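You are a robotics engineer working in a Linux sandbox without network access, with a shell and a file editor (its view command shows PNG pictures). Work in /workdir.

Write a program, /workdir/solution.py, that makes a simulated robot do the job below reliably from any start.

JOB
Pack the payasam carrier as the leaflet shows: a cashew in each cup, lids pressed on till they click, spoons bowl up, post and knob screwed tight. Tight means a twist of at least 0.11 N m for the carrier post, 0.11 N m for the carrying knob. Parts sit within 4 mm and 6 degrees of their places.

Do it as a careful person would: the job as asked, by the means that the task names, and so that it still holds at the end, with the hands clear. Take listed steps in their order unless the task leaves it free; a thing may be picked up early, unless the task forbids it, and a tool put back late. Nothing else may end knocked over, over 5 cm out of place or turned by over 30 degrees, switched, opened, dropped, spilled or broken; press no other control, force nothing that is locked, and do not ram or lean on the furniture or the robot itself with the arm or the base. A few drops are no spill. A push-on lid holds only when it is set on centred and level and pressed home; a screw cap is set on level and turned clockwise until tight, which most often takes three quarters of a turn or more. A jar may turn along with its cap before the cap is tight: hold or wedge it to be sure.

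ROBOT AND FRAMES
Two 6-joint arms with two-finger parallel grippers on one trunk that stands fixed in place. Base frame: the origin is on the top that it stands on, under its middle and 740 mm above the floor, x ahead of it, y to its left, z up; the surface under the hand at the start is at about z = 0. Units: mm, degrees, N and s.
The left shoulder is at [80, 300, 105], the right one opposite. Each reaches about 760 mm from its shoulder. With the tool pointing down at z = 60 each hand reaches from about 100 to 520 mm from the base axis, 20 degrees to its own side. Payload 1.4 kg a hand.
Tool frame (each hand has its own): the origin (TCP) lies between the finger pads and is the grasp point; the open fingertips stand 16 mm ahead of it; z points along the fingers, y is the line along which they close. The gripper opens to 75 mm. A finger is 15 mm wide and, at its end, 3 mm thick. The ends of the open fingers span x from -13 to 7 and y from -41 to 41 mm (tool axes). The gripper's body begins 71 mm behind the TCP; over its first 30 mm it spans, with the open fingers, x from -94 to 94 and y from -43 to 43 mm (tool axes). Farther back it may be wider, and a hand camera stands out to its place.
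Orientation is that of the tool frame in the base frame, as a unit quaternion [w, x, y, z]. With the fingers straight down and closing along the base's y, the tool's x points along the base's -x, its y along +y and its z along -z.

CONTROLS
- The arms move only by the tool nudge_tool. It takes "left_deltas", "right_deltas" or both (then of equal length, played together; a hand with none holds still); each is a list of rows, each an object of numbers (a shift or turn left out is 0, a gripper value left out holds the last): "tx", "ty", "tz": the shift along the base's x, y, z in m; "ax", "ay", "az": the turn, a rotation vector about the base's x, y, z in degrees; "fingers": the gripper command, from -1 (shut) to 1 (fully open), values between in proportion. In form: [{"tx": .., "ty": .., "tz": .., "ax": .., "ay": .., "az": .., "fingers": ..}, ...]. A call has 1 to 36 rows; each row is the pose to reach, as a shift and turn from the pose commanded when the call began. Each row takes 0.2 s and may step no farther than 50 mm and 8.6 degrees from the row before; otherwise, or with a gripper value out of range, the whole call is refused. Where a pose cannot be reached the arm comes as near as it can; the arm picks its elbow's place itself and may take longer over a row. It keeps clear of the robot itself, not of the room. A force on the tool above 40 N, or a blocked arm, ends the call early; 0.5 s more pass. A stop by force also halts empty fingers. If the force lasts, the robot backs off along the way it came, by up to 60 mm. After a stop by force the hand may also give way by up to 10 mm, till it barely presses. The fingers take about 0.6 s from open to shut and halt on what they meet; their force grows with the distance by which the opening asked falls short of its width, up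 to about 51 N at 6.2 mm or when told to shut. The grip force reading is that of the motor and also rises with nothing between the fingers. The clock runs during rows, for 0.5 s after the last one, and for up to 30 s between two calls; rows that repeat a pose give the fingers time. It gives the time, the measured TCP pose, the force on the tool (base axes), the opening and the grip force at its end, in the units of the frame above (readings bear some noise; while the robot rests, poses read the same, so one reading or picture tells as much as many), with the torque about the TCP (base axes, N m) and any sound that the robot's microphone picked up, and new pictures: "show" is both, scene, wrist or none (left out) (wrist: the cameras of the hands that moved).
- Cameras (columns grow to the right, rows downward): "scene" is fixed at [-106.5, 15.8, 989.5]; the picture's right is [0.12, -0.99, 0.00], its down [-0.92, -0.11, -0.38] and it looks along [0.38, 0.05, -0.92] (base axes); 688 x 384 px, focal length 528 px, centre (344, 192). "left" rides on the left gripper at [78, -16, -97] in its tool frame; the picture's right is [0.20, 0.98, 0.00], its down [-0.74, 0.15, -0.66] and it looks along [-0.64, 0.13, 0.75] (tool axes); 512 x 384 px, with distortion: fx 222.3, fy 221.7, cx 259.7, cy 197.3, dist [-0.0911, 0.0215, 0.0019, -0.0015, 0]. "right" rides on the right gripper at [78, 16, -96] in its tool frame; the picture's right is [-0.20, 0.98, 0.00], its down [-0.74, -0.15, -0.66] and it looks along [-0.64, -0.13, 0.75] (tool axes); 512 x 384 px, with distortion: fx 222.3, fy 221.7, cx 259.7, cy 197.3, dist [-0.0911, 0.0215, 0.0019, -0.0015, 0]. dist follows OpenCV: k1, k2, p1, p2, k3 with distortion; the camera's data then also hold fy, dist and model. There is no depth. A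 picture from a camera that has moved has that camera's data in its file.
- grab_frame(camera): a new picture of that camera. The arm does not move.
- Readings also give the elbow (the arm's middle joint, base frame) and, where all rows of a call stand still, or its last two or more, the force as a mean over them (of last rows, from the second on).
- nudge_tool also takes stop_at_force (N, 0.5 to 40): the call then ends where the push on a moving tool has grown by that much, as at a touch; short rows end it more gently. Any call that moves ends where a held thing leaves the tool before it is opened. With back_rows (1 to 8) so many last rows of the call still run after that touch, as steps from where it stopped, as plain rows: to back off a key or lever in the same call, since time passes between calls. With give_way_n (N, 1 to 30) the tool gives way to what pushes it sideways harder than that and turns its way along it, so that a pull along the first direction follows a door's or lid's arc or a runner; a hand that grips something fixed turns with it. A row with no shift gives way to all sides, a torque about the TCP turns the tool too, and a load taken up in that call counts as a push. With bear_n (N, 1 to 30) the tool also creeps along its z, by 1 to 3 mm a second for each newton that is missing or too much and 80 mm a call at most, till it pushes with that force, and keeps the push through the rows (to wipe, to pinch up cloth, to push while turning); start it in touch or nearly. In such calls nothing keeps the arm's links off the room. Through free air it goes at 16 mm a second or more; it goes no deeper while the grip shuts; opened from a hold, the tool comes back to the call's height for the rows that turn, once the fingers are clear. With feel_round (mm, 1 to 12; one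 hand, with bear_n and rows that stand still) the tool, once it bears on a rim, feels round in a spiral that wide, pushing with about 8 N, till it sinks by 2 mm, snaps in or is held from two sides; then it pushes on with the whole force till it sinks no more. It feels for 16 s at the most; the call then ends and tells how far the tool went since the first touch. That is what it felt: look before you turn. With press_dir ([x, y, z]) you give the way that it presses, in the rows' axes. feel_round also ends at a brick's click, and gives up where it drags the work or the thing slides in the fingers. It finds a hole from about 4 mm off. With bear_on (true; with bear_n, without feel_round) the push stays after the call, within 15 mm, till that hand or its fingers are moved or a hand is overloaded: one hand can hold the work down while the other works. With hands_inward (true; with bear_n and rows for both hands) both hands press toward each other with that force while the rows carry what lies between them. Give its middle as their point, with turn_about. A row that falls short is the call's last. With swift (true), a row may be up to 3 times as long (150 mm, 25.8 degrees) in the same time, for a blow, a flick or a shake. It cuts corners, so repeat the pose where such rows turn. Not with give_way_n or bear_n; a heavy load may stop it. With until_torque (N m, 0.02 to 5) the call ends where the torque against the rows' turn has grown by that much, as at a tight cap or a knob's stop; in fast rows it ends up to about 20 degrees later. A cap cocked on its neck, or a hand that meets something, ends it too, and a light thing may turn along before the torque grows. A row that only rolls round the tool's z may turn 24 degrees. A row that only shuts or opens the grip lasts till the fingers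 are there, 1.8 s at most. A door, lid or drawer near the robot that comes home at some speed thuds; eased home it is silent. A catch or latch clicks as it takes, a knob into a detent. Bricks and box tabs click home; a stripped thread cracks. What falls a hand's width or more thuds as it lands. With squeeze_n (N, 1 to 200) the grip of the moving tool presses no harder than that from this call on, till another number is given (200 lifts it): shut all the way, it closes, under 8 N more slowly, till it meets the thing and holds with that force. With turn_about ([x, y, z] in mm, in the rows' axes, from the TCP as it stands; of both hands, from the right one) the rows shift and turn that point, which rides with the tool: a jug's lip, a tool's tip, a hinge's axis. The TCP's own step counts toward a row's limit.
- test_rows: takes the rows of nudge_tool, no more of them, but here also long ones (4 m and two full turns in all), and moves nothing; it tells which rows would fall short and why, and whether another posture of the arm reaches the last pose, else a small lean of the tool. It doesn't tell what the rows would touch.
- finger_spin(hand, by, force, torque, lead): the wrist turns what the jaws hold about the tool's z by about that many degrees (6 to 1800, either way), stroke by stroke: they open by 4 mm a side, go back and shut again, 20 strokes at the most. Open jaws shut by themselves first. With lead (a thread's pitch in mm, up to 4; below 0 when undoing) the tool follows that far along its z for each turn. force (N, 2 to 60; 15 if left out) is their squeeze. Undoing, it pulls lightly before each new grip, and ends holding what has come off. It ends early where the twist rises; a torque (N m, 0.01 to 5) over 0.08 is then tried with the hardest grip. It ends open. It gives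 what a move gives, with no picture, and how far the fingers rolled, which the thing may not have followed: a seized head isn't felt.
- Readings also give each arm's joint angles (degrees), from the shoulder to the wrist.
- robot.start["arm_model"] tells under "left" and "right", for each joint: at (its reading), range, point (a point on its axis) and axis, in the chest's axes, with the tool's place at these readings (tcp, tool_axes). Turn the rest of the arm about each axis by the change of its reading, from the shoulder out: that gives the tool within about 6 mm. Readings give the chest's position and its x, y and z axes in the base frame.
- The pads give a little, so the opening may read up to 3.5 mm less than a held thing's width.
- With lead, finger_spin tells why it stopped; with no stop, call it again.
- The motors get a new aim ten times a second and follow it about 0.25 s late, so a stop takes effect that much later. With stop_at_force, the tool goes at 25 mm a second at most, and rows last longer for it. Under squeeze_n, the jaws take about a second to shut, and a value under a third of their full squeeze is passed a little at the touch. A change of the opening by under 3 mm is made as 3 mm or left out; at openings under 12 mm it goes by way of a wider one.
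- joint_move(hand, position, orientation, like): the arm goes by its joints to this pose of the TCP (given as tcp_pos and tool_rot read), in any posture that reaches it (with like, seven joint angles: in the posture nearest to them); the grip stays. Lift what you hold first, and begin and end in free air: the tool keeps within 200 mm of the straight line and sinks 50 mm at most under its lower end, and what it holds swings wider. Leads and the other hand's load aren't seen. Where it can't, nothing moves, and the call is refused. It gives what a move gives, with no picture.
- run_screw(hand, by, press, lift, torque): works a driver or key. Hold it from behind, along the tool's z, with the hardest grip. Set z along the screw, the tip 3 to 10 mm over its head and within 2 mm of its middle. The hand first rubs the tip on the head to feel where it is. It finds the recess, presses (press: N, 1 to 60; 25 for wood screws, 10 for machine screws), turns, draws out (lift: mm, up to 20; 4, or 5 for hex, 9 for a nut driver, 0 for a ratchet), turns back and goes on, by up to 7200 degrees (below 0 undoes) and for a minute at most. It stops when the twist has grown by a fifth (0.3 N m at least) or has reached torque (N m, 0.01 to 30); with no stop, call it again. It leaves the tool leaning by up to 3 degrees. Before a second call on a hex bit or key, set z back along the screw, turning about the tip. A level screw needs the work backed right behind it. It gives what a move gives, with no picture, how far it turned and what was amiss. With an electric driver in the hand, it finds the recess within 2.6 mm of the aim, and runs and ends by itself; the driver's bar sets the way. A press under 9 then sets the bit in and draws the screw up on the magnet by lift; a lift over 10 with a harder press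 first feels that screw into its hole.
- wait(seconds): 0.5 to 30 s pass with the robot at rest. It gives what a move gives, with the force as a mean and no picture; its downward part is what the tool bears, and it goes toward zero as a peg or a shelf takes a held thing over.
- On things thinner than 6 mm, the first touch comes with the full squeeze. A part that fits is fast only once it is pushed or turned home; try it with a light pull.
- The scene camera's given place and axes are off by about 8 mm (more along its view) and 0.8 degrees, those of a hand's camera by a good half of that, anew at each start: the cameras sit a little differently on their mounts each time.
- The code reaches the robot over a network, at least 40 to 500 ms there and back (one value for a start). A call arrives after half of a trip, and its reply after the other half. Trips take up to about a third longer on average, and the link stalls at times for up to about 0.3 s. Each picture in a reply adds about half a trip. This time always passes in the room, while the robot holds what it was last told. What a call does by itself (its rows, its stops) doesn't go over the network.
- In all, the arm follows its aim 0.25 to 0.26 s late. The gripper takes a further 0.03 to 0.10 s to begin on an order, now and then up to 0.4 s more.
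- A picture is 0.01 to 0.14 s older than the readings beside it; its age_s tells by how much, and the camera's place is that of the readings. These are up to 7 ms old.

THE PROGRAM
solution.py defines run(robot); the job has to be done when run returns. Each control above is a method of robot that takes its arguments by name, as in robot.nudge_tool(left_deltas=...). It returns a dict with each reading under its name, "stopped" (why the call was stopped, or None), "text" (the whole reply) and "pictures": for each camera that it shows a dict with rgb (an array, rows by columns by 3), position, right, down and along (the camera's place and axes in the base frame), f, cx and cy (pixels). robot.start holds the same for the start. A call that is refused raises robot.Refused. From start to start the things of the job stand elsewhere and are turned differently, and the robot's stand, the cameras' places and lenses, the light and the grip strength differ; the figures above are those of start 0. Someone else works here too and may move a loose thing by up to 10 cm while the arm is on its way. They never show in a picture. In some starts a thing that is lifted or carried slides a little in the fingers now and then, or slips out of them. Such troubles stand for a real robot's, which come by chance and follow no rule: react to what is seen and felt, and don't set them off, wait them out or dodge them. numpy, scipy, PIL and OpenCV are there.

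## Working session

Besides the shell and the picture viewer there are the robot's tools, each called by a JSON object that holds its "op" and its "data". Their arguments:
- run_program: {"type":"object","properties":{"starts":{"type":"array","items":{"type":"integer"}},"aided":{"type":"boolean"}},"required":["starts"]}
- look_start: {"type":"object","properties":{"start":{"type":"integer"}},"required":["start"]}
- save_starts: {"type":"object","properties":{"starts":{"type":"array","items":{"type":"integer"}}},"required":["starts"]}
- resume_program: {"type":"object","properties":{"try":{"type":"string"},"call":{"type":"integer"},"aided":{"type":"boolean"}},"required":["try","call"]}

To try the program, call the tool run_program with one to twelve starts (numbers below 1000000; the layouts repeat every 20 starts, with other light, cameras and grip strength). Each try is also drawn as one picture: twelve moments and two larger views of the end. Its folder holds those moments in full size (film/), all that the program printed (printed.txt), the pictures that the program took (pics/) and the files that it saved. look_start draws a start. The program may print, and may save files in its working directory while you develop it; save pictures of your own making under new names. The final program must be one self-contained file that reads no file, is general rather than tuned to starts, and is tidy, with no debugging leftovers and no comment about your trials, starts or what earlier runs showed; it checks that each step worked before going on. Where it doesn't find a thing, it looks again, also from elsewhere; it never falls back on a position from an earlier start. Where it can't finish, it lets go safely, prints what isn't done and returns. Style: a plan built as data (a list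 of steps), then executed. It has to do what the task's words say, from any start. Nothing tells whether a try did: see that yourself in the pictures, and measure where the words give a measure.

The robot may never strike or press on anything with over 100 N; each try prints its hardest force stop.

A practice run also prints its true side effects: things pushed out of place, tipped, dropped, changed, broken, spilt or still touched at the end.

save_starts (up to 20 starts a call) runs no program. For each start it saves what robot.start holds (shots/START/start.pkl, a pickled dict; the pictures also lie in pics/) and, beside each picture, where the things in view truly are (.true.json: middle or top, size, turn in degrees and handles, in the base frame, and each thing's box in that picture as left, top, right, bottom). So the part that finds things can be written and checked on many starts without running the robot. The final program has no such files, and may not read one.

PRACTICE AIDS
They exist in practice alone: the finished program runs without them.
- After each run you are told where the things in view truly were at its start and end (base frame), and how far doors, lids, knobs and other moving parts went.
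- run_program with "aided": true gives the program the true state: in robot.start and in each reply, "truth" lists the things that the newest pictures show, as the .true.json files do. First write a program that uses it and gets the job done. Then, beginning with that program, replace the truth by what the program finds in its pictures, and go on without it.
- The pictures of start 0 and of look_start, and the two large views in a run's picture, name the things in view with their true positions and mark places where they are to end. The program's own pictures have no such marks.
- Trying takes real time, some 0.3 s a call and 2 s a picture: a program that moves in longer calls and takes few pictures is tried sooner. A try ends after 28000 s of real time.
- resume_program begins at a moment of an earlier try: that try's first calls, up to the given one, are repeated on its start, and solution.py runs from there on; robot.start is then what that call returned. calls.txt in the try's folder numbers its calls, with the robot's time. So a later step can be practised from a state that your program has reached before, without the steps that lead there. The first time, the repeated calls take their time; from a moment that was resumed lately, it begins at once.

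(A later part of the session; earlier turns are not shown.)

```bash
cd /workdir && cat src/c_arm.py
```

```text
# -------------------------------------------------------------------- arms

JOINTS = [0, 1, 3, 4, 5, 6]
FRICTION_LAG = np.array([0.22, 0.5, 0.45, 0.28, 0.35, 0.35])
STICKING_LAG = np.array([0.5, 1.0, 0.9, 0.7, 0.8, 0.8])
WOBBLE = np.array([0.07, 0.08, 0.08, 0.15, 0.15, 0.15])


class Chain:
    """An arm's nominal kinematics, for many postures at once."""

    def __init__(self, model, chest):
        self.zero = np.array(model['at'])[JOINTS]
        self.low, self.high = np.array(model['range'])[JOINTS].T + [[0, 0, 20, 0, 0, 0], [0] * 6]
        self.axes = unit(np.array(model['axis'])[JOINTS])
        self.points = np.array(model['point'])[JOINTS] + chest
        self.tool = frame(np.array(model['tcp']) + chest,
                          Rotation.from_matrix(np.transpose(model['tool_axes'])).as_matrix())

    def forward(self, joints):
        """The tool's pose, and its twist for one degree of each joint."""
        pose, axes, points = frame(np.zeros(joints.shape[:-1] + (3,))), [], []
        for j, (axis, point) in enumerate(zip(self.axes, self.points)):
            axes.append(pose[..., :3, :3] @ axis)
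            points.append(pose[..., :3, :3] @ point + pose[..., :3, 3])
            a, skew = (joints[..., j, None, None] - self.zero[j]) * RAD, np.cross(np.eye(3), axis)
            rotation = np.eye(3) + np.sin(a) * skew + (1 - np.cos(a)) * (skew @ skew)
            pose = pose @ frame(point - rotation @ point, rotation)
        pose, axes, points = pose @ self.tool, np.stack(axes, -2), np.stack(points, -2)
        moves = np.concatenate([np.cross(axes, pose[..., None, :3, 3] - points) * RAD, axes], -1)
        return pose, moves.swapaxes(-1, -2)

    def inverse(self, goals):
        """Elbow-up postures for these tool poses, and whether each one gets there."""
        heading = bearing(goals[:, :3, 3] - self.points[0])
        joints = np.tile([0, 15, 90, 65, 90, 0.], (len(goals), 1))
        joints[:, 0] = heading * self.axes[0, 2]
        joints[:, 5] = wrapped(bearing(goals[:, :3, 1]) - 90 - heading) * np.sign(self.axes[5, 2])
        scale = np.array([1, 1, 1, 3.5, 3.5, 3.5])
        for _ in range(20):
            pose, moves = self.forward(joints)
            error, moves = between(pose, goals) * scale, moves * scale[:, None]
            if abs(error).max() < 0.02:
                break
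            back = moves.transpose(0, 2, 1)
            joints = joints + np.clip(solve(back @ moves + 0.01 * np.eye(6), back @ error[..., None])[..., 0], -15, 15)
        return joints, norm(error, axis=1) < 1


class Arm:
    """One arm: its readings, an estimate of how they err, and moves that allow for friction.

    A joint truly stands off its reading by a fixed offset, a sag under gravity,
    the play in its gears and a wobble that changes as it moves.
    """

    def __init__(self, robot, name, belief):
        self.robot, self.name, self.belief = robot, name, belief
        self.side = 1 if name == 'left' else -1
        self.chain = Chain(robot.start['arm_model'][name], np.array(robot.start['chest position']))
        self.errors = np.array([[0] * 6, [0, 1, 0.3, 1, 0, 0], [0.14, 0.04, 0.04, 0.04, 0.06, 0.08], [0] * 6])
        self.shift, self.slack, self.lag = np.zeros(3), np.zeros(6), np.zeros(6)
        self.joints, self.held = np.array(robot.start[name + '_joint angles'])[JOINTS], None
        belief.enrol(self, spread(0.8, 0.8, 0.8, 3.5, 3.5, 4, 0, 0.5, 0.4, 0.6, 0.6, 0, *[0.07] * 6, *WOBBLE, 12, 12, 12))
        self.read(robot.start)
        belief.update(self.motion(self.place())[:3], np.eye(3) / 25, (self.reading[:3, 3] - self.place()) / 25)
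        mirror = np.diag([1., -self.side, 1, 1])
        self.camera = Body(belief, None, mirror @ CAMERA_MOUNT @ np.diag([-self.side, 1, 1, 1]),
                           spread(3.5, 2.5, 4.5, 0.3, 0.3, 0.3), self)

    def read(self, reply):
        w, x, y, z = reply[self.name + '_tool_rot']
        self.reading = frame(reply[self.name + '_tcp_pos'], Rotation.from_quat([x, y, z, w]).as_matrix())
        joints = np.array(reply[self.name + '_joint angles'])[JOINTS]
        pose, moves = self.chain.forward(joints)
        joints = joints + solve(moves.T @ moves + spread(*[2] * 6), moves.T @ between(pose, self.reading))
        moved, self.joints = joints - self.joints, joints
        self.width, self.force = reply[self.name + '_grip_width'], np.array(reply[self.name + '_ft_force'])
        self.torque = np.array(reply[self.name + '_ft_torque'])
        self.slack = np.clip(self.slack + moved / 0.15, -1, 1)
        self.lag = self.lag - moved
        kept = np.exp(-abs(moved) / 6 - norm(moved) / 30)
        wobble = np.arange(18, 24) + self.slot.start
        self.errors[3] *= kept
        self.belief.cov[wobble] *= kept[:, None]
        self.belief.cov[:, wobble] *= kept
        self.belief.cov[wobble, wobble] += (1 - kept ** 2) * WOBBLE ** 2
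        self.known = None

    def correct(self, change):
        self.errors, self.shift = self.errors + change[:24].reshape(4, 6), self.shift + change[24:]
        self.known = None

    def factors(self, joints):
        """What the offset, sag, play and wobble of each joint are multiplied by."""
        pose, moves = self.chain.forward(joints)
        sink = 120 * np.cross(moves[..., 3:, :], pose[..., :3, 2:3], axis=-2)[..., 2, :] - moves[..., 2, :] / RAD
        return np.stack(np.broadcast_arrays(1, sink / 300, -self.slack, 1), -2)

    def truly(self, joints):
        pose, moves = self.chain.forward(joints + (self.factors(joints) * self.errors).sum(-2))
        return frame(self.shift) @ pose, moves

    def pose(self):
        self.known = self.known or self.truly(self.joints)
        return self.known[0]

    def place(self):
        return self.pose()[:3, 3]

    def motion(self, point):
        moves = lever(point - self.place()) @ self.known[1]
        rows = np.zeros((6, len(self.belief.cov)))
        rows[:, self.slot] = np.hstack([moves * f for f in self.factors(self.joints)] + [np.eye(6, 3)])
        return rows

    def heading(self, point):
        return bearing(point - self.chain.points[0])

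    def postures(self, goals):
        """Joint readings at which the tool truly has these poses, and their distance from the limits."""
        joints, solved = self.chain.inverse(frame(-self.shift) @ goals.reshape(-1, 4, 4))
        joints = joints - (self.factors(joints) * self.errors).sum(-2)
        margin = np.minimum(joints - self.chain.low, self.chain.high - joints).min(1)
        return joints, np.where(solved, margin, -99)

    def reaching(self, goals):
        """Postures for these poses, the tool leant outward as far as it takes to get there."""
        goals = goals.reshape(-1, 4, 4)
        axes = spin(self.heading(goals[:, :3, 3])) @ [0, -1, 0]
        tilts = np.arange(0, 50, 2.5)
        leant = np.array([frame(goals[:, :3, 3], turn(axes * t) @ goals[:, :3, :3]) for t in tilts])
        joints, margin = self.postures(leant)
        fits = margin.reshape(len(tilts), -1) > 1.5
        if not fits.any(0).all():
            raise Trouble(f'a place is out of the {self.name} arm\'s reach')
        return joints.reshape(len(tilts), -1, 6)[fits.argmax(0), np.arange(len(goals))]

    def finger_edges(self):
        return [(np.array(edge) + [0, s * self.width / 2, 0]) * [1, -self.side, 1]
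                for s, edge in zip((1, -1), FINGER_EDGES)]

    def drive(self, path, pace=30, opening=None, pressing=False, **options):
        """Runs through postures, this many mm a row, and returns the last reply."""
        postures, lag, commands = [self.joints], self.lag, []
        for goal in np.reshape(path, (-1, 6)):
            gap = between(*self.chain.forward(np.array([postures[-1], goal]))[0])
            count = int(max(norm(gap[:3]) / pace, norm(gap[3:]) / 5.5)) + 1
            way = np.sign(goal - postures[-1]) * (abs(goal - postures[-1]) > 0.06)
            ahead = np.clip(way * lag, FRICTION_LAG, STICKING_LAG if count == 1 else FRICTION_LAG)
            lag = np.where(way, way * ahead, np.clip(lag, -STICKING_LAG, STICKING_LAG))
            postures += list(np.linspace(postures[-1], goal, count + 1)[1:])
            commands += [posture + lag for posture in postures[-count:]]
        reply = self.command(commands, opening, **options)
        if not pressing:
            self.lag = np.clip(self.lag, -STICKING_LAG, STICKING_LAG)
        return reply

    def command(self, commands, opening=None, **options):
        """Sends joint aims as rows, counted from the aim that stands."""
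        fingers = {} if opening is None else {'fingers': float(np.clip(2 * opening / FULL_OPENING - 1, -1, 1))}
        aims = [self.joints + self.lag]
        for aim in commands:
            gap = between(*self.chain.forward(np.array([aims[-1], aim]))[0])
            aims += list(np.linspace(aims[-1], aim, int(max(norm(gap[:3]) / 45, norm(gap[3:]) / 8)) + 2)[1:])
        for first in range(0, len(aims) - 1, 36):
            batch = np.array(aims[first:first + 37])
            poses = self.chain.forward(batch)[0]
            twists = between(poses[0], poses[1:]) * [0.001, 0.001, 0.001, 1, 1, 1]
            rows = [dict(zip(('tx', 'ty', 'tz', 'ax', 'ay', 'az'), map(float, t)), **fingers) for t in twists]
            reply = self.robot.nudge_tool(**{self.name + '_deltas': rows}, **options)
            self.lag = batch[-1] - self.joints
            self.read(reply)
            if reply['stopped'] or 'bear_n' in options:
                self.lag = np.zeros(6)
            if reply['stopped']:
                break
        return reply

    def grip(self, opening, **options):
        return self.command([self.joints + self.lag], opening, **options)

    def settle(self, goal, tolerance, point=(0, 0, 0), pace=12):
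        """Homes in on a nearby pose until a point of the tool is this close to its place."""
        for attempt in range(8):
            error = between(self.pose(), goal)
            error[:3] = apply(goal, point) - apply(self.pose(), point)
            aside = norm(error[:2])
            level = abs(error[2]) < max(1.2, tolerance) and norm(error[3:]) < max(1.1, tolerance)
            if level and aside < tolerance + 0.08 * attempt:
                break
            if level and aside < 3:
                moves = lever(apply(self.pose(), point) - self.place()) @ self.known[1]
                joints = self.joints.copy()
                joints[[0, 3]] += solve(moves[:2, [0, 3]], error[:2])
                joints = joints if joints[3] < self.chain.high[3] - 1 else self.reaching(goal)
            else:
                joints = self.reaching(goal)
            self.drive(joints, pace)
```

```bash
cd /workdir && cat src/d_room.py
```

```text
# -------------------------------------------------------------------- room

WORK_AREA = ((110, 500), (-640, 640))
LEAFLET_WIDTH = 480


def resting(aside, height=0.1, yaw=0.0):
    """The doubt about a thing that stands level."""
    return spread(aside, aside, height, 0.1, 0.1, yaw)


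def columns(shape):
    """Upright cylinders (x, y, top, radius) that together hold a shape."""
    found = []
    for piece in shape.pieces:
        if isinstance(piece, Lathe):
            found += [(*piece.at[:2], z, r) for r, z in piece.profile
                      if r > 0 and ((piece.profile >= (r, z)).all(1)).sum() == 1]
        else:
            found += [(x, y, z + r, max(r, 2.5)) for x, y, z, r in piece.knots[::3]]
    return np.array(found)


def hand_cloud(arm, opening):
    """Points on the fingers, the gripper's body and the camera, in the tool frame."""
    points = [(x, y, -68) for x in np.linspace(-94, 25, 10) for y in np.linspace(-opening / 2 - 25, opening / 2 + 25, 9)]
    points += [(x, y, -82) for x in (60, 78, 95) for y in (-6, 9, 23, 38)]
    for z in (14, 8, 2, -5, -14, -24, -35, -45, -55):
        back, thick = -6 - 0.88 * (14 - z), np.interp(z, (-55, -14, 14), (25, 7.5, 3))
        points += [(x, s * (opening / 2 + y), z) for x in np.linspace(back, 6.5, int(2.6 - back / 9))
                   for y in (0, thick) for s in (-1, 1)]
    return np.array(points) * [1, -arm.side, 1]


class Room:
    """What is known of the table: the things on it, and how to see them and keep clear of them."""

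    def __init__(self, robot):
        self.robot, self.belief, self.bodies = robot, Belief(), []
        self.arms = [Arm(robot, name, self.belief) for name in ('left', 'right')]
        self.carrier, self.trays, self.leaflet = None, [], None

    def add(self, kind, local, cov, parent=None):
        self.bodies.append(Body(self.belief, kind, local, cov, parent))
        return self.bodies[-1]

    def all(self, kind):
        return [body for body in self.bodies if body.kind is kind]

    def aboard(self, body):
        """Whether this is the carrier or something that rides on it."""
        return body is self.carrier or isinstance(body.parent, Body) and self.aboard(body.parent)

    def other(self, arm):
        return self.arms[arm is self.arms[0]]

    def snap(self, arm):
        return Shot(self.robot.grab_frame(camera=arm.name)['pictures'][arm.name], arm.camera.pose())

    def see_fingers(self, arm):
        """Learns from the fingers' outline how the camera sits on the hand."""
        shot = self.snap(arm)
        shape = Shape(*(Wire(np.c_[edge, np.zeros(len(edge))]) for edge in arm.finger_edges()))
        about = apply(arm.pose(), shape.middle)
        rows = arm.motion(about) - arm.camera.motion(about)
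        fit = match(shot, shape, arm.pose(), rows @ self.belief.cov @ rows.T)
        if fit.support > 0.4:
            self.belief.update(rows, fit.weight, fit.pull)
        return fit.support > 0.4

    def look(self, arm, doubts=None):
        """Takes a picture and follows every known thing in it, the most telling one first.

        doubts gives, for things that may have shifted, how far to look round them.
        """
        shot, doubts = self.snap(arm), doubts or {}
        shot.arm, shot.fits = arm, {}
        shot.free[278:] = 0
        for edge in arm.finger_edges():
            shot.blot(shot.free, apply(arm.pose(), edge), 3)
        eye, other = shot.camera[:3, 3], self.other(arm)
        cloud, beside = hand_cloud(other, other.width), apply(inv(other.pose()), eye)[1]
        for part in (cloud[:, 2] < -60, (cloud[:, 2] > -60) & (cloud[:, 1] * beside > 0)):
            points = apply(other.pose(), cloud[part])
            if apply(inv(shot.camera), points)[:, 2].min() > 40:
                shot.blot(shot.free, points, 1)
        for body in sorted(self.bodies, key=lambda b: norm(b.middle() - eye) / b.kind.shape.size):
            if norm(body.middle() - eye) < 290 + 2 * body.kind.shape.size:
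                self.follow(shot, body, doubts.get(body))
        shot.camera = arm.camera.pose()
        return shot

    def screens(self, shot, body):
        """The shapes and poses of the other things that may hide this one."""
        eye, middle, found = shot.camera[:3, 3], body.middle(), []
        for other in self.bodies:
            if other is not body and len(other.kind.shape.bands):
                offset, ray = other.middle() - eye, middle - eye
                nearest = ray * np.clip(offset @ ray / (ray @ ray), 0, 1)
                if norm(offset - nearest) < other.kind.shape.size + body.kind.shape.size:
                    found.append((other.kind.shape, other.pose()))
        return found

    def sight(self, shot, body):
        """How the state moves a thing, about its middle, relative to the shot's camera."""
        shot.camera = shot.arm.camera.pose()
        return body.motion(body.middle()) - shot.arm.camera.motion(body.middle())

    def follow(self, shot, body, doubt=None):
        """Fits a thing's outline in the newest shot and takes the result in if it is clear."""
        rows, sway, kind = self.sight(shot, body), body.sway(body.middle()), body.kind
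        cov, screens = rows @ self.belief.cov @ rows.T, self.screens(shot, body)
        fit = match(shot, kind.shape, body.pose(), cov, screens)
        if doubt is not None:
            wide = match(shot, kind.shape, body.pose(), cov + sway @ doubt @ sway.T, screens)
            if wide and wide.share > 0.2 and wide.support > max(kind.clear, fit.support + 0.08 if fit else 0):
                self.belief.loosen(body, doubt)
                fit = wide
        shot.fits[body] = fit
        if fit and fit.support > kind.clear:
            self.belief.update(rows, fit.weight, fit.pull)
            body.misses = 0
        elif fit and fit.share > 0.5:
            body.misses += 1

    def catch_carrier(self, shot):
        """Finds the carrier anew, in a shot whose camera may still stand far from where it is thought."""
        aboard = [body for body in self.bodies if self.aboard(body)]
        score, pose = self.search(CARRIER, [shot], 1, aboard)[0]
        if score < 0.08:
            return False
        about = apply(pose, CARRIER.shape.middle)
        rows, flow = shot.arm.camera.motion(about), shot.flow(about[None], about)[0] / 5
        cov = rows @ self.belief.cov @ rows.T + resting(60, yaw=7)
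        cov = cov - cov @ flow.T @ solve(flow @ cov @ flow.T + np.eye(2), flow @ cov)
        before = bearing(self.carrier.pose()[:3, 0]) if self.carrier else 0
        poses = frame(pose[:3, 3], spin(before + np.arange(-45, 45, 15.)))
        fits = [match(shot, CARRIER.shape, pose, cov, seed=k) for k, pose in enumerate(poses)]
        pose, fit = max(zip(poses, fits), key=lambda pair: pair[1].support if pair[1] else 0)
        if not fit or fit.support < CARRIER.clear * (0.7 if len(aboard) > 2 else 1):
            return False
        self.carrier = self.carrier or self.add(CARRIER, pose, resting(60))
        self.carrier.attach(None, pose, resting(60, yaw=7))
        self.belief.update(self.sight(shot, self.carrier), fit.weight / 4, fit.pull / 4)
        self.belief.loosen(self.carrier, resting(4, yaw=1))
        self.belief.loosen(shot.arm, spread(*[0.1] * 3, *[0.4] * 3, *[0] * 21))
        self.follow(shot, self.carrier)
        return shot.shows(self.carrier)

    def evidence(self, shot, kind, places, blur):
        """How much a shot speaks for a thing at each of these nearby places and each of its turns."""
        eye, centre = shot.camera[:3, 3], places.mean(0)
        distance, shape = norm(centre - eye), kind.shape
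        scores, weights = np.zeros((2, len(kind.yaws), len(places)))
        if distance > 400 + shape.size or not shot.free[shot.index(shot.project(places + shape.middle))].any():
            return scores, weights
        for k, axes in enumerate(spin(np.array(kind.yaws, float))):
            spots = shot.index(shot.project(places[:, None] + kind.patch @ axes.T))
            shown, (mean, scale) = shot.unexplained[spots], kind.tint
            alike = np.exp(-0.5 * np.square((shot.tint[spots] - mean) / scale).sum(2))
            alike = (alike * shown).sum(1) / np.maximum(shown.sum(1), 1)
            weights[k] = shown.mean(1) ** 2 * (250 / distance) ** 2
            likely = alike > 0.1
            if likely.any():
                near = (eye - centre) @ axes
                points, tangents, normals = shape.outline(near, max(3, shape.size / 10))
                keep = np.flatnonzero(~shape.hides(points + 0.3 * normals, near))
                points, tangents = (v[keep[::len(keep) // 90 + 1]] @ axes.T for v in (points, tangents))
                spots = shot.index(shot.project(places[likely, None] + points))
                shown, bins = shot.unexplained[spots], shot.across(centre + points, tangents)[2]
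                edge = (shot.ridge(blur)[(bins, *spots)] * shown).sum(1) / (shown.sum(1) + 3)
                scores[k, likely] = (edge + 0.03) * np.sqrt(alike[likely]) * blur
        return scores, weights

    def search(self, kind, shots, count, ignore=()):
        """The likeliest free places for things of a kind, as (score, pose), best first."""
        step = float(np.clip(round(kind.shape.radius / 10), 2, 6))
        xs, ys = (np.arange(*ends, step) for ends in WORK_AREA)
        grid = np.stack(np.broadcast_arrays(xs[:, None], ys, 0.), -1)
        grid[..., 2] = self.floor(grid)
        total, weight = np.zeros((2, len(kind.yaws), len(xs), len(ys)), np.float32)
        tile, known = int(90 / step), [b for b in self.bodies if b.kind is not STAND and b not in ignore]
        for shot in shots:
            shot.unexplained = shot.free.copy()
            for body in known:
                shot.blot(shot.unexplained, apply(body.pose(), body.kind.shape.cloud), 1)
            scores, weights = np.zeros((2, *total.shape), np.float32)
            for i in range(0, len(xs), tile):
                for j in range(0, len(ys), tile):
                    part = grid[i:i + tile, j:j + tile]
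                    found = self.evidence(shot, kind, part.reshape(-1, 3), 3 if kind is CARRIER else 1)
                    cell = np.s_[:, i:i + tile, j:j + tile]
                    scores[cell], weights[cell] = (f.reshape(-1, *part.shape[:2]) for f in found)
            total += weights * np.array([cv2.dilate(s, np.ones((3, 3))) + s for s in scores]) / 2
            weight += weights
        score, best = total / (weight + 0.4), []
        taken = [(body.place(), body.kind.shape.radius) for body in known]
        for _ in range(count):
            for place, radius in taken:
                score[:, norm((grid - place)[..., :2], axis=2) < radius + 0.7 * kind.shape.radius] = -1
            k, i, j = np.unravel_index(score.argmax(), score.shape)
            best.append((score[k, i, j], frame(grid[i, j], spin(float(kind.yaws[k])))))
            taken = [(grid[i, j], kind.shape.radius)]
        return best

    def backing(self, kind, pose, cov, shots):
        """How well a thing's outline fits, over all the shots that would show it at this pose."""
        screens = [(body.kind.shape, body.pose()) for body in self.bodies
                   if len(body.kind.shape.bands) and norm(body.place() - pose[:3, 3]) < 150]
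        fits = [match(shot, kind.shape, pose, cov, screens) for shot in shots
                if norm(shot.camera[:3, 3] - pose[:3, 3]) < 420]
        fits = [fit for fit in fits if fit and fit.share > 0.5]
        return sum(fit.support * fit.length ** 2 for fit in fits) / (sum(fit.length ** 2 for fit in fits) + 1)

    def find_trays(self, shots):
        """The trays, as the rectangles round what looks teal from above."""
        xs, ys = (np.arange(low - 40, high + 40, 2.) for low, high in WORK_AREA)
        grid = np.stack(np.broadcast_arrays(xs[:, None], ys, TRAY_RIM - 2), -1)
        teal = weight = 1e-3
        for shot in shots:
            spots = shot.index(shot.project(grid))
            near = shot.free[spots] * (250 / norm(grid - shot.camera[:3, 3], axis=2)) ** 4
            teal, weight = teal + near * (shot.tint[spots][..., 0] < -0.2), weight + near
        mask = cv2.morphologyEx(np.uint8((teal / weight > 0.5) & (weight > 0.05)), cv2.MORPH_OPEN, np.ones((4, 4)))
        self.trays = []
        for contour in cv2.findContours(mask, cv2.RETR_EXTERNAL, cv2.CHAIN_APPROX_SIMPLE)[0]:
            if cv2.contourArea(contour) > 2500:
                (x, y), size, yaw = cv2.minAreaRect(np.float32(grid[contour[:, 0, 1], contour[:, 0, 0], :2]))
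                self.trays.append((frame((x, y, 0), spin(yaw)), np.divide(size, 2)))

    def floor(self, points):
        """The height of what things stand on: a tray or the table."""
        inside = np.zeros(points.shape[:-1], bool)
        for pose, half in self.trays:
            inside |= (abs(apply(inv(pose), points)[..., :2]) < half).all(-1)
        return inside * TRAY_FLOOR

    def obstacles(self, ignore=()):
        """Upright cylinders (x, y, top, radius) round the trays' rims and all that is not in a hand."""
        found = [np.zeros((0, 4))]
        for pose, half in self.trays:
            corners = (half - 3.5) * [(1, 1), (-1, 1), (-1, -1), (1, -1), (1, 1)]
            rim = np.vstack([np.linspace(a, b, 45) for a, b in zip(corners, corners[1:])])
            found.append(np.c_[apply(pose, np.c_[rim, [TRAY_RIM] * len(rim)]), [4] * len(rim)])
        for body in self.bodies:
            if body not in ignore and not isinstance(body.parent, Arm):
                own = columns(body.kind.shape)
                found.append(np.c_[apply(body.pose(), own[:, :3]), own[:, 3]])
        return np.vstack(found)

    def clearance(self, poses, cloud, ignore=(), wall=True):
        """For each tool pose, how far these points of the hand stay from the things on the table."""
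        points = apply(poses.reshape(-1, 4, 4), cloud).astype(np.float32)
        clear = np.minimum(np.where(cloud[:, 2] < -20, points[..., 2] - TRAY_FLOOR, 20), 20)
        if wall and self.leaflet is not None:
            x, y, z = np.moveaxis(points - self.leaflet, -1, 0)
            clear = np.minimum(clear, np.maximum(0.25 * z - x, abs(y) - LEAFLET_WIDTH / 2))
        order = np.argsort(points[..., 2], axis=None)
        flat, clear = points.reshape(-1, 3)[order], clear.ravel()
        for x, y, top, radius in self.obstacles(ignore):
            count = np.searchsorted(flat[:, 2], top + 20)
            low = flat[:count]
            gaps = np.maximum(np.hypot(low[:, 0] - x, low[:, 1] - y) - radius, low[:, 2] - top)
            clear[order[:count]] = np.minimum(clear[order[:count]], gaps)
        return clear.reshape(len(points), -1).min(1)

    def travel(self, arm, goal, opening=None, pace=30):
        """Lifts the hand as far as needed, swings it over and lowers it to a pose."""
        cloud = hand_cloud(arm, max(arm.width, opening or 0))
        if arm.held:
            cloud = np.vstack([cloud, apply(arm.held.local, arm.held.kind.shape.cloud)])
        ends = arm.pose(), goal
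        for lift in range(0, 200, 15):
            level = max(end[2, 3] for end in ends) + lift
            rise, fall = (arm.reaching(frame(np.linspace(end[:3, 3], [*end[:2, 3], level],
                                                         int((level - end[2, 3]) / 25 + 1.95)), end[:3, :3]))
                          for end in ends)
            swing = np.linspace(rise[-1], fall[-1], int(abs(rise[-1] - fall[-1]).max() / 1.5) + 2)
            if self.clearance(arm.truly(swing)[0], cloud, wall=False).min() > 14:
                break
        corner = [rise[-1]] if len(rise) > 1 else []
        arm.drive([*rise[1:], *corner, *fall[::-1]], pace, opening)

    def view(self, arm, place, yaw, tilt, doubts=None):
        self.travel(arm, frame(place, pointing(yaw, tilt)), None if arm.held else FULL_OPENING, pace=40)
        return self.look(arm, doubts)
```

```bash
cd /workdir && cat src/e_job.py
```

```text
# --------------------------------------------------------------------- job

TILTS = np.arange(0, 46, 5.)
SWEEP = ((190, -60), (200, 80), (210, 220), (210, 360), (210, 490), (300, 430), (300, 280), (300, 130))
LOOSE_KINDS = (PLATE, CUP, LID, KNOB, WASHER, POST, SPOON, CASHEW)
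NUDGED = resting(5, 0.1, 3)
DITHER = ((0, 0), (0, 0), (1.5, 0), (-1.5, 0), (0, 1.5), (0, -1.5), (3, 0), (-3, 0))
PITCH, TIGHT = 1.25, 0.18


@dataclass
class Seat:
    """Where a part goes: its pose on a parent, and how far above that its foot meets the mouth."""
    parent: Body
    local: np.ndarray
    depth: float = 0
    play: float = 0.6

    def pose(self):
        return self.parent.pose() @ self.local if self.parent else self.local

    def offset(self, body):
        return apply(inv(self.pose()), body.place())


@dataclass
class Grasp:
    """A way to move a part: the arm, its tilt, and its yaws on the part and at the seat."""
    cost: float
    arm: Arm
    tilt: float
    take: float
    leave: float


def gripping(kind, yaw, tilt):
    """The tool's pose in the frame of a part that it grips."""
    axes = pointing(yaw, tilt)
    height = kind.tips + 4 * np.sin(tilt * RAD)
    return frame(np.multiply.outer(height, UP) - axes @ TIP, axes)


def raised(pose, height):
    return frame(np.multiply.outer(height, UP)) @ pose


def slipping(body):
    """The doubt about a held part that may have slid or swung in the fingers."""
    shift = lever(body.local[:3, 3] - TIP + 5 * UP)
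    return shift @ spread(2, 0.3, 3, 1, 6, 2) @ shift.T


class Job:
    def __init__(self, robot):
        self.room = Room(robot)
        self.arms, self.packed = self.room.arms, {}

    # ---- finding things

    def park(self, arm):
        place = np.array([210, 400 * arm.side, 180])
        if norm(arm.place() - place) > 30:
            self.room.travel(arm, frame(place, pointing(20 * arm.side, 12)), pace=40)

    def call(self, arm):
        """Makes room for this arm."""
        self.park(self.room.other(arm))

    def nearest(self, place):
        return min(self.arms, key=lambda arm: norm(place - arm.chain.points[0]))

    def inspect(self, arm, place, back, height, yaw, tilt=15, doubts=None):
        """Looks at a place from above, turned by yaw from the arm's own heading."""
        yaw += arm.heading(place)
        return self.room.view(arm, place * [1, 1, 0] + spin(yaw) @ (-back, 0, height), yaw, tilt, doubts)

    def find_carrier(self, arm):
        room = self.room
        middle = room.carrier.place()[1] if room.carrier else 0
        for y, z in ((60, 190), (-60, 190), (160, 190), (0, 210), (-130, 180), (250, 190)):
            shot = room.view(arm, (190, middle + y * arm.side, z), -20 * arm.side, 10)
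            if shot.shows(room.carrier) or room.catch_carrier(shot):
                return
        raise Trouble('the carrier was not found')

    def calibrate(self, arm):
        """Has a camera see the carrier from several sides."""
        room, seen = self.room, 0
        self.call(arm)
        self.find_carrier(arm)
        for back, height, yaw, tilt in ((60, 190, 0, 15), (15, 140, 45, 25), (15, 140, -45, 25)) * 3:
            shot = self.inspect(arm, room.carrier.place(), back, height, yaw, tilt)
            seen = seen + 1 if shot.shows(room.carrier) else int(room.catch_carrier(shot))
            if seen == 3:
                return
        raise Trouble(f'the {arm.name} camera cannot follow the carrier')

    def sweep(self, arm, shift=(0, 0)):
        self.call(arm)
        return [self.room.view(arm, (x + shift[0], y * arm.side + shift[1], 175), -25 * arm.side * (y < 100), 10)
                for x, y in SWEEP]

    def notice(self, shots):
        """Adds the things that are still missing and that these shots show."""
        room = self.room
        for kind in LOOSE_KINDS:
            missing = kind.count - len(room.all(kind))
            if not missing:
                continue
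            cov = spread(4, 3, 0.5, 2, 3, 4) if kind is SPOON else resting(3.5, 0.2, 15 * (kind is CASHEW))
            found = [(score, room.backing(kind, pose, cov, shots), pose)
                     for score, pose in room.search(kind, shots, missing + 1) if score > 0.09]
            for score, support, pose in sorted(found, key=lambda f: -f[0] * f[1])[:missing]:
                if support > kind.clear and score * support > 0.04:
                    room.add(kind, pose, cov)
                    if kind is SPOON and all(norm(b.place() - pose[:3, 3]) > 20 for b in room.all(STAND)):
                        room.add(STAND, frame(pose[:3, 3] - (3, 0, 0)), resting(3))

    def survey(self):
        room, shots = self.room, []
        for arm in self.arms:
            seen = 0
            for yaw, opening in ((25, 75), (25, 50), (10, 62), (40, 75), (0, 55), (30, 65)):
                if seen < 3:
                    room.travel(arm, frame((270, 260 * arm.side, 230), pointing(-yaw * arm.side, 45)), opening, 40)
                    arm.grip(opening)
                    seen += room.see_fingers(arm)
            self.park(arm)
        for arm in self.arms:
            self.calibrate(arm)
            shots += self.sweep(arm)
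        room.find_trays(shots)
        self.notice(shots)
        far = np.median([b.place()[0] for b in room.all(SPOON)] or room.carrier.place()[0] + 100)
        room.leaflet = np.array([far + 45, room.carrier.place()[1], 0])

    def loose(self, kind):
        return [body for body in self.room.all(kind) if body not in self.packed.values()]

    def seek(self, place):
        """Looks round a place from three sides for whatever is missing."""
        arm = self.nearest(place)
        self.call(arm)
        self.notice([self.inspect(arm, place, 50, 175, yaw, 10) for yaw in (-40, 0, 40)])

    def take_stock(self, kind):
        """Forgets what is no longer seen, and searches until a loose thing of this kind is known."""
        room = self.room
        if room.carrier.misses > 1:
            arm = self.nearest(room.carrier.place())
            self.call(arm)
            self.find_carrier(arm)
        for body in [b for k in LOOSE_KINDS for b in self.loose(k) if b.misses > 2]:
            room.bodies.remove(body)
            self.seek(body.place())
        for shift in ((40, 30), (-30, -50), (70, -20)):
            for arm in self.arms[::1 if kind in (CUP, CASHEW) else -1]:
                if not self.loose(kind):
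                    self.notice(self.sweep(arm, shift))
        if not self.loose(kind):
            raise Trouble(f'no {kind.name} was found')

    # ---- choosing grasps

    def costs(self, arm, body, pose, yaws, rise, gap):
        """What it costs to have the hand on a part at this pose, for each yaw and tilt."""
        yaw, tilt = (grid.ravel() for grid in np.meshgrid(yaws, TILTS, indexing='ij'))
        tools = pose @ gripping(body.kind, yaw, tilt)
        margin = arm.postures(np.array([tools, raised(tools, rise)]))[1].reshape(2, -1).min(0)
        fits = margin > 2
        cost = np.full(len(tools), np.inf)
        if fits.any():
            clear = self.room.clearance(tools[fits], hand_cloud(arm, body.kind.width + gap), [body])
            aside = wrapped(bearing(tools[fits, :3, 1]) - 90 - arm.heading(pose[:3, 3]))
            cost[fits] = (np.maximum(9 - margin[fits], 0) ** 2 / 8 + np.maximum(8 - clear, 0) ** 2 / 4
                          + (aside / 60) ** 2 + np.where(clear < 0, np.inf, 0))
        return cost.reshape(len(yaws), -1)

    def best_grasp(self, body, start, seat):
        """The cheapest way for either arm to move a part from a pose to a seat."""
        kind, found, around = body.kind, [], np.arange(0, 360, 10.)
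        takes = np.array(kind.sides, float) if kind.sides else around
        leaves = takes if kind is SPOON else around
        for arm in self.arms:
            cost = self.costs(arm, body, start, takes, 42 if kind is SPOON else 15, 14) + ((TILTS - 12) / 13) ** 2
            cost = cost[:, None] + self.costs(arm, body, seat.pose(), leaves, seat.depth + 10, 10)
            i, j, k = np.unravel_index(cost.argmin(), cost.shape)
            found.append(Grasp(cost[i, j, k], arm, TILTS[k], takes[i], leaves[j]))
        return min(found, key=lambda grasp: grasp.cost)

    def spare_seats(self, body):
        """Where a part can be left for a while: a free tube, or the clearest spot of the table."""
        room = self.room
        if body.kind is SPOON:
            seats = [self.seat(step) for step in PLAN if step.kind is SPOON and step not in self.packed]
            return sorted(seats, key=lambda seat: seat.pose()[1, 3])[:1]
        spots = np.array([(x, y, 0.) for x in range(150, 261, 20) for y in range(-100, 101, 20)])
        x, y, _, radius = room.obstacles([body]).T
        room_left = (np.hypot(spots[:, :1] - x, spots[:, 1:2] - y) - radius).min(1) - body.kind.shape.radius
        spot = spots[np.argmax(np.minimum(room_left, 40) - 0.05 * norm(spots - (200, 0, 0), axis=1))]
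        spot[2] = room.floor(spot)
        return [Seat(None, frame(spot), 2, 2)]

    def route(self, kind, seat):
        """Which loose part to move, how, and where to: its seat, or a stop where the other arm takes over."""
        options = [(self.best_grasp(body, body.pose(), seat), body) for body in self.loose(kind)]
        grasp, body = min(options, key=lambda option: option[0].cost + 2 * option[1].misses)
        cost, best = grasp.cost, (body, grasp, seat)
        for body in self.loose(kind) if cost > 5 else ():
            for stop in self.spare_seats(body):
                first, second = self.best_grasp(body, body.pose(), stop), self.best_grasp(body, stop.pose(), seat)
                if first.cost + second.cost + 4 < cost and norm(stop.offset(body)) > 15:
                    cost, best = first.cost + second.cost + 4, (body, first, stop)
        if cost == np.inf:
            raise Trouble(f'no arm can bring a {kind.name} there')
        return best

    # ---- taking and leaving

    def take(self, body, grasp):
        room, arm, kind = self.room, grasp.arm, body.kind
        opening = min(kind.width + 15, FULL_OPENING)
        above = kind.shape.height - kind.tips

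        def aim(height=0.):
            return raised(body.pose() @ gripping(kind, grasp.take, grasp.tilt), height)

        def check():
            if not room.look(arm, {body: NUDGED}).shows(body):
                body.misses += 3
                raise Trouble(f'the {kind.name} is not where it was')

        self.call(arm)
        room.travel(arm, aim(above + 25), max(opening, 45))
        check()
        arm.drive(arm.reaching(aim(min(above, 25) + 6)), 12, opening)
        arm.settle(aim(min(above, 25) + 6), 1.5, TIP)
        check()
        arm.drive(arm.reaching(aim(2)), 8)
        arm.settle(aim(), 1.0, TIP)
        room.look(arm)
        arm.settle(aim(), 1.2, TIP)
        self.pinch(arm, body)
        arm.drive(arm.reaching(raised(arm.pose(), np.array([14, 28, 42] if kind is SPOON else [15]))), 8)
        self.watch(arm)

    def pinch(self, arm, body):
        """Shuts the fingers on a part, which they centre between their pads."""
        kind = body.kind
        arm.grip(0, squeeze_n=kind.squeeze)
        arm.grip(0)
        if not kind.width - 6 < arm.width < kind.width + 4:
            raise Trouble(f'the fingers closed to {arm.width} mm on the {kind.name}')
        local = inv(arm.pose()) @ body.pose()
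        pinch = apply(local, (kind.tips + 5) * UP)
        local = twisted(local, np.array([0, -pinch[1], 0, 0, 0, 0]), pinch)
        axis = local[:3, 2]
        local = twisted(local, np.r_[0, 0, 0, np.cross(axis, unit(axis * [1, 0, 1])) / RAD], pinch * [1, 0, 1])
        shift = lever(local[:3, 3] - pinch)
        cov = shift @ spread(0.8, 0.3, 0.8, 0.6, 1.5, 1) @ shift.T
        if kind is CASHEW:
            cov += spread(1, 1, 1, 6, 6, 6)
        body.attach(arm, arm.pose() @ local, cov)
        arm.held = body

    def watch(self, arm, helper=None, doubts=None):
        """Checks that the part is still in the fingers and how it sits there, from two sides if there is a helper."""
        room, body = self.room, arm.held
        if arm.width < body.kind.width / 2:
            arm.held = None
            room.bodies.remove(body)
            raise Trouble(f'the {body.kind.name} slipped out of the fingers')
        doubts = {body: slipping(body), **(doubts or {})}
        room.belief.loosen(body, slipping(body) * (0.15 if helper else 0.01))
        shot = room.look(arm, doubts)
        if helper:
            room.look(helper, doubts)
        return shot

    def bring_helper(self, grasp, seat):
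        """Sets the idle hand where its camera sees the seat from the side; None if there is no such place."""
        room, helper = self.room, self.room.other(grasp.arm)
        target = seat.pose()[:3, 3]
        busy = np.vstack([apply(self.carrying(grasp, seat, height), hand_cloud(grasp.arm, grasp.arm.width + 15))
                          for height in (0, seat.depth + 30, seat.depth + 70)])
        cloud, heading = hand_cloud(helper, FULL_OPENING), helper.heading(target)
        poses = np.array([frame(target * [1, 1, 0] + spin(heading + yaw) @ (-back, 0, 0) + height * UP,
                                pointing(heading + yaw, tilt))
                          for back in (95, 115, 135, 160, 190) for height in (125, 150)
                          for tilt in (45, 35, 25, 15) for yaw in (0, 20, -20)])
        for pose in poses[helper.postures(poses)[1] > 5]:
            if cdist(apply(pose, cloud), busy).min() > 35 and room.clearance(pose, cloud)[0] > 18:
                room.travel(helper, pose, FULL_OPENING, pace=35)
                return helper

    def carrying(self, grasp, seat, height, aside=(0, 0)):
        """The tool's pose that has the held part upright, this far above its seat."""
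        body, goal = grasp.arm.held, seat.pose()
        axes = spin(bearing(goal[:3, 0])) @ pointing(grasp.leave, grasp.tilt)
        place = apply(goal, spin(grasp.leave) @ (*aside, height))
        if body.kind is not CASHEW:
            axes = righting(axes @ body.local[:3, 2]) @ axes
        return frame(place - axes @ body.local[:3, 3], axes)

    def lower(self, grasp, seat, height, aside=(0, 0), pace=3):
        grasp.arm.drive(grasp.arm.reaching(self.carrying(grasp, seat, height, aside)), pace, pressing=True)

    def stir(self, grasp, seat, height):
        """Circles under light pressure, to let the part find its mouth."""
        ways = [(r * c, r * s) for r, c, s in zip((1.5, 2, 2, 2, 2, 2, 2, 0), *arc(0, 420, 8))]
        grasp.arm.drive(grasp.arm.reaching(np.array([self.carrying(grasp, seat, height, way) for way in ways])),
                        1.5, pressing=True)

    def insert(self, grasp, seat):
        """Lines the held part up over the mouth of its seat and lets it down, until it goes in."""
        room, arm = self.room, grasp.arm
        body, mouth = arm.held, seat.depth
        room.travel(arm, self.carrying(grasp, seat, mouth + 18), pace=25)
        shot = self.watch(arm, doubts={room.carrier: NUDGED})
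        if seat.parent and not (shot.shows(room.carrier) or shot.shows(seat.parent)):
            self.find_carrier(arm)
            room.travel(arm, self.carrying(grasp, seat, mouth + 18), pace=25)
            self.watch(arm, doubts={room.carrier: NUDGED})
        helper = self.bring_helper(grasp, seat) if seat.play < 2 else None
        self.watch(arm, helper)
        for aside in DITHER:
            arm.drive(arm.reaching(self.carrying(grasp, seat, mouth + 8, aside)), 8)
            arm.settle(self.carrying(grasp, seat, mouth + 4, aside), 1.8, body.local[:3, 3])
            self.watch(arm, helper)
            arm.settle(self.carrying(grasp, seat, mouth + 3, aside), seat.play, body.local[:3, 3])
            probe = max(mouth - 8, -3) if mouth else 0
            self.lower(grasp, seat, probe, aside)
            say('  first', seat.offset(body).round(1), round(lean(body.pose()), 1), arm.force)
            if mouth > 5 and seat.offset(body)[2] > mouth - 3:
                self.stir(grasp, seat, probe)
                say('  stirred', seat.offset(body).round(1), round(lean(body.pose()), 1), arm.force)
            self.watch(arm, helper)
            offset = seat.offset(body)
            say('  seen', offset.round(1), round(lean(body.pose()), 1))
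            if mouth > 5 and 1 < offset[2] < mouth - 2.5:
                self.lower(grasp, seat, -4, pace=4)
                self.watch(arm, helper)
                offset = seat.offset(body)
                say('  second', offset.round(1), round(lean(body.pose()), 1), arm.force)
            if offset[2] < 2.5 and norm(offset[:2]) < 4 and (lean(body.pose()) < 5 or body.kind is CASHEW):
                return
        raise Trouble(f'the {body.kind.name} does not go in')

    def let_go(self, arm, seat, gap=10):
        body, arm.held = arm.held, None
        arm.drive(arm.joints)
        pose = body.pose()
        arm.grip(min(body.kind.width + gap, FULL_OPENING))
        place = apply(seat.pose(), seat.offset(body) * [0.5, 0.5, 0.5])
        body.attach(seat.parent, frame(place, righting(pose[:3, 2]) @ pose[:3, :3]), spread(1, 1, 1.2, 1, 1, 1))

    def withdraw(self, arm, body):
        height = body.kind.shape.height - body.kind.tips + 12
        arm.drive(arm.reaching(raised(arm.pose(), np.linspace(0, height, 4)[1:])), 10)
        return self.room.look(arm, {body: spread(3, 3, 3, 4, 4, 3)})

    def move(self, kind, seat):
        """Brings a loose part to a seat, handing it over on the way if that is easier."""
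        for _ in range(3):
            self.take_stock(kind)
            body, grasp, stop = self.route(kind, seat)
            say('ROUTE', kind.name, body.place().round(), stop.pose()[:3, 3].round(), round(grasp.cost, 1), grasp.arm.name, grasp.tilt, grasp.take, grasp.leave, 'direct' if stop is seat else 'relay')
            self.take(body, grasp)
            say('  width', grasp.arm.width)
            self.insert(grasp, stop)
            self.let_go(grasp.arm, stop)
            self.withdraw(grasp.arm, body)
            say('  placed', stop.offset(body).round(1), round(lean(body.pose()), 1))
            if stop is seat:
                return body
        raise Trouble(f'the {kind.name} did not get to its seat')

    # ---- fastening

    def best_swing(self, body):
        """The arm, tilt and yaws that give the widest stroke round a part."""
        found = []
        for arm in self.arms:
            yaws = arm.heading(body.place()) + np.arange(100, -101, -5.)
            costs = self.costs(arm, body, frame(body.place()), yaws, 5, 12)
            costs -= ((yaws - yaws[20]) / 60)[:, None] ** 2
            for tilt, cost in zip(TILTS, costs.T):
                blocked = np.r_[-1, np.flatnonzero(cost > 2), len(yaws)]
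                k = np.diff(blocked).argmax()
                span = yaws[blocked[k] + 1:blocked[k + 1]][:35]
                found.append((len(span) - tilt / 5, arm, tilt, span))
        return max(found, key=lambda swing: swing[0])[1:]

    def screw(self, body, seat):
        """Turns a part clockwise, stroke by stroke, until it is down and resists."""
        room, kind = self.room, body.kind
        arm, tilt, yaws = self.best_swing(body)
        say('SWING', arm.name, tilt, yaws[0], yaws[-1])

        def around(yaw):
            return frame(body.place()) @ gripping(kind, yaw, tilt + 0 * yaw)

        self.call(arm)
        room.travel(arm, raised(around(yaws[0]), kind.shape.height - kind.tips + 15), kind.width + 16)
        room.look(arm, {room.carrier: NUDGED})
        arm.drive(arm.reaching(raised(around(yaws[0]), np.array([20, 10, 2]))), 8)
        stops = 0
        for stroke in range(int(3600 / (yaws[0] - yaws[-1])) + 4):
            room.look(arm)
            arm.settle(around(yaws[0]), 1.6, TIP)
            arm.grip(0, squeeze_n=kind.squeeze)
            arm.grip(0)
            width = arm.width
            turns = (yaws[1:] - yaws[0])[:, None] * [0, 0, PITCH / 360, 0, 0, 1]
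            path = arm.reaching(np.array([twisted(arm.pose(), twist, body.place()) for twist in turns]))
            reply = arm.drive(path, bear_n=6, press_dir=[0, 0, -1], until_torque=TIGHT)
            reached = wrapped(bearing(arm.pose()[:3, 1]) - 90 - yaws[17 % len(yaws)]) + yaws[17 % len(yaws)]
            arm.grip(kind.width + 14)
            body.local[2, 3] -= (yaws[0] - reached) / 360 * PITCH
            room.belief.loosen(body, spread(0.1, 0.1, 0.4, 0.1, 0.1, 0))
            room.belief.loosen(room.carrier, resting(0.6, 0, 0.5))
            room.look(arm, {room.carrier: resting(3, 0.1, 15)})
            stops += 'torque' in (reply['stopped'] or '')
            say('  stroke', round(yaws[0] - reached), width, seat.offset(body).round(2), round(lean(body.pose()), 1), arm.torque, room.carrier.place().round(1), round(bearing(room.carrier.pose()[:3, 0]), 1))
            if stops == 2:
                break
            arm.drive(arm.reaching(around(yaws[yaws > reached][::-1])), 12)
        self.withdraw(arm, body)

    def press(self, body, seat):
        """Presses a lid home with the shut fingertips."""
        room, arm = self.room, self.nearest(body.place())
        top = apply(body.pose(), (0, 0, body.kind.shape.height))
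        heading = arm.heading(top)
        poses = np.array([frame(top - pointing(heading + yaw, tilt) @ TIP, pointing(heading + yaw, tilt))
                          for tilt in TILTS for yaw in (0, 20, -20, 40, -40)])
        good = (arm.postures(raised(poses, 15))[1] > 6) & (room.clearance(poses, hand_cloud(arm, 0), [body, seat.parent]) > 8)
        tool = inv(body.pose()) @ poses[good.argmax()]
        self.call(arm)
        room.travel(arm, raised(body.pose() @ tool, 25), 30)
        room.look(arm)
        arm.drive(arm.reaching(raised(body.pose() @ tool, 6)), 8, 0)
        arm.grip(0, squeeze_n=25)
        arm.settle(raised(body.pose() @ tool, 3), 1.2, TIP)
        for force in (12, 20, 30):
            reply = arm.command([arm.joints + arm.lag] * 15, bear_n=force, press_dir=[0, 0, -1])
            say('  press', force, (apply(arm.pose(), TIP) - top).round(1), arm.force, reply['time'])
        arm.drive(arm.reaching(raised(arm.pose(), np.array([8, 25]))), 10)
        arm.grip(FULL_OPENING)
        room.belief.loosen(body, spread(1, 1, 2, 2, 2, 0))
        room.look(arm, {body: spread(3, 3, 3, 4, 4, 3)})
        say('  pressed', seat.offset(body).round(1), round(lean(body.pose()), 1))

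    # ---- steps

    def seat(self, step):
        parent = self.packed[step.on] if step.on else self.room.carrier
        return Seat(parent, frame(step.at), step.depth, step.play)

    def attempt(self, step):
        for _ in range(5):
            try:
                return self.do(step)
            except Trouble as trouble:
                say('TROUBLE', trouble)
                if any(arm.held for arm in self.arms):
                    raise
        raise Trouble('gave up')

    def do(self, step):
        seat = self.seat(step)
        if step not in self.packed:
            self.packed[step] = self.move(step.kind, seat)
        if step.finish:
            step.finish(self, self.packed[step], seat)


@dataclass(frozen=True)
class Step:
    """One part to pack: where it is set, on the carrier or on an earlier step's part, and what then fastens it."""
    text: str
    kind: Kind
    at: tuple
    depth: float
    play: float = 0.6
    on: 'Step' = None
    finish: object = None


THE_POST = Step('post screwed on the stud', POST, (0, 0, DECK + 5.4), 5.6, finish=Job.screw)
THE_CUPS = [Step('cup in its ring', CUP, (*ring, DECK), RING_TOP - DECK, 1.0) for ring in RINGS]
PLAN = [
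    THE_POST,
    *THE_CUPS,
    *(Step('cashew in its cup', CASHEW, (0, 0, 46), 0, 2.5, cup) for cup in THE_CUPS),
    *(Step('lid pressed on its cup', LID, (0, 0, 49), 5.6, 0.7, cup, Job.press) for cup in THE_CUPS),
    Step('keeper plate on the post', PLATE, (0, 0, 60.6), 31.4, on=THE_POST),
    Step('washer on the post', WASHER, (0, 0, 72.2), 19.8, on=THE_POST),
    Step('knob screwed on the post', KNOB, (0, 0, 85.4), 6.6, on=THE_POST, finish=Job.screw),
    *(Step('spoon in its tube', SPOON, (*tube, DECK), TUBE_TOP - DECK, 0.8) for tube in TUBES),
]


def run(robot):
    job = Job(robot)
    job.survey()
    for step in PLAN:
        job.attempt(step)
```

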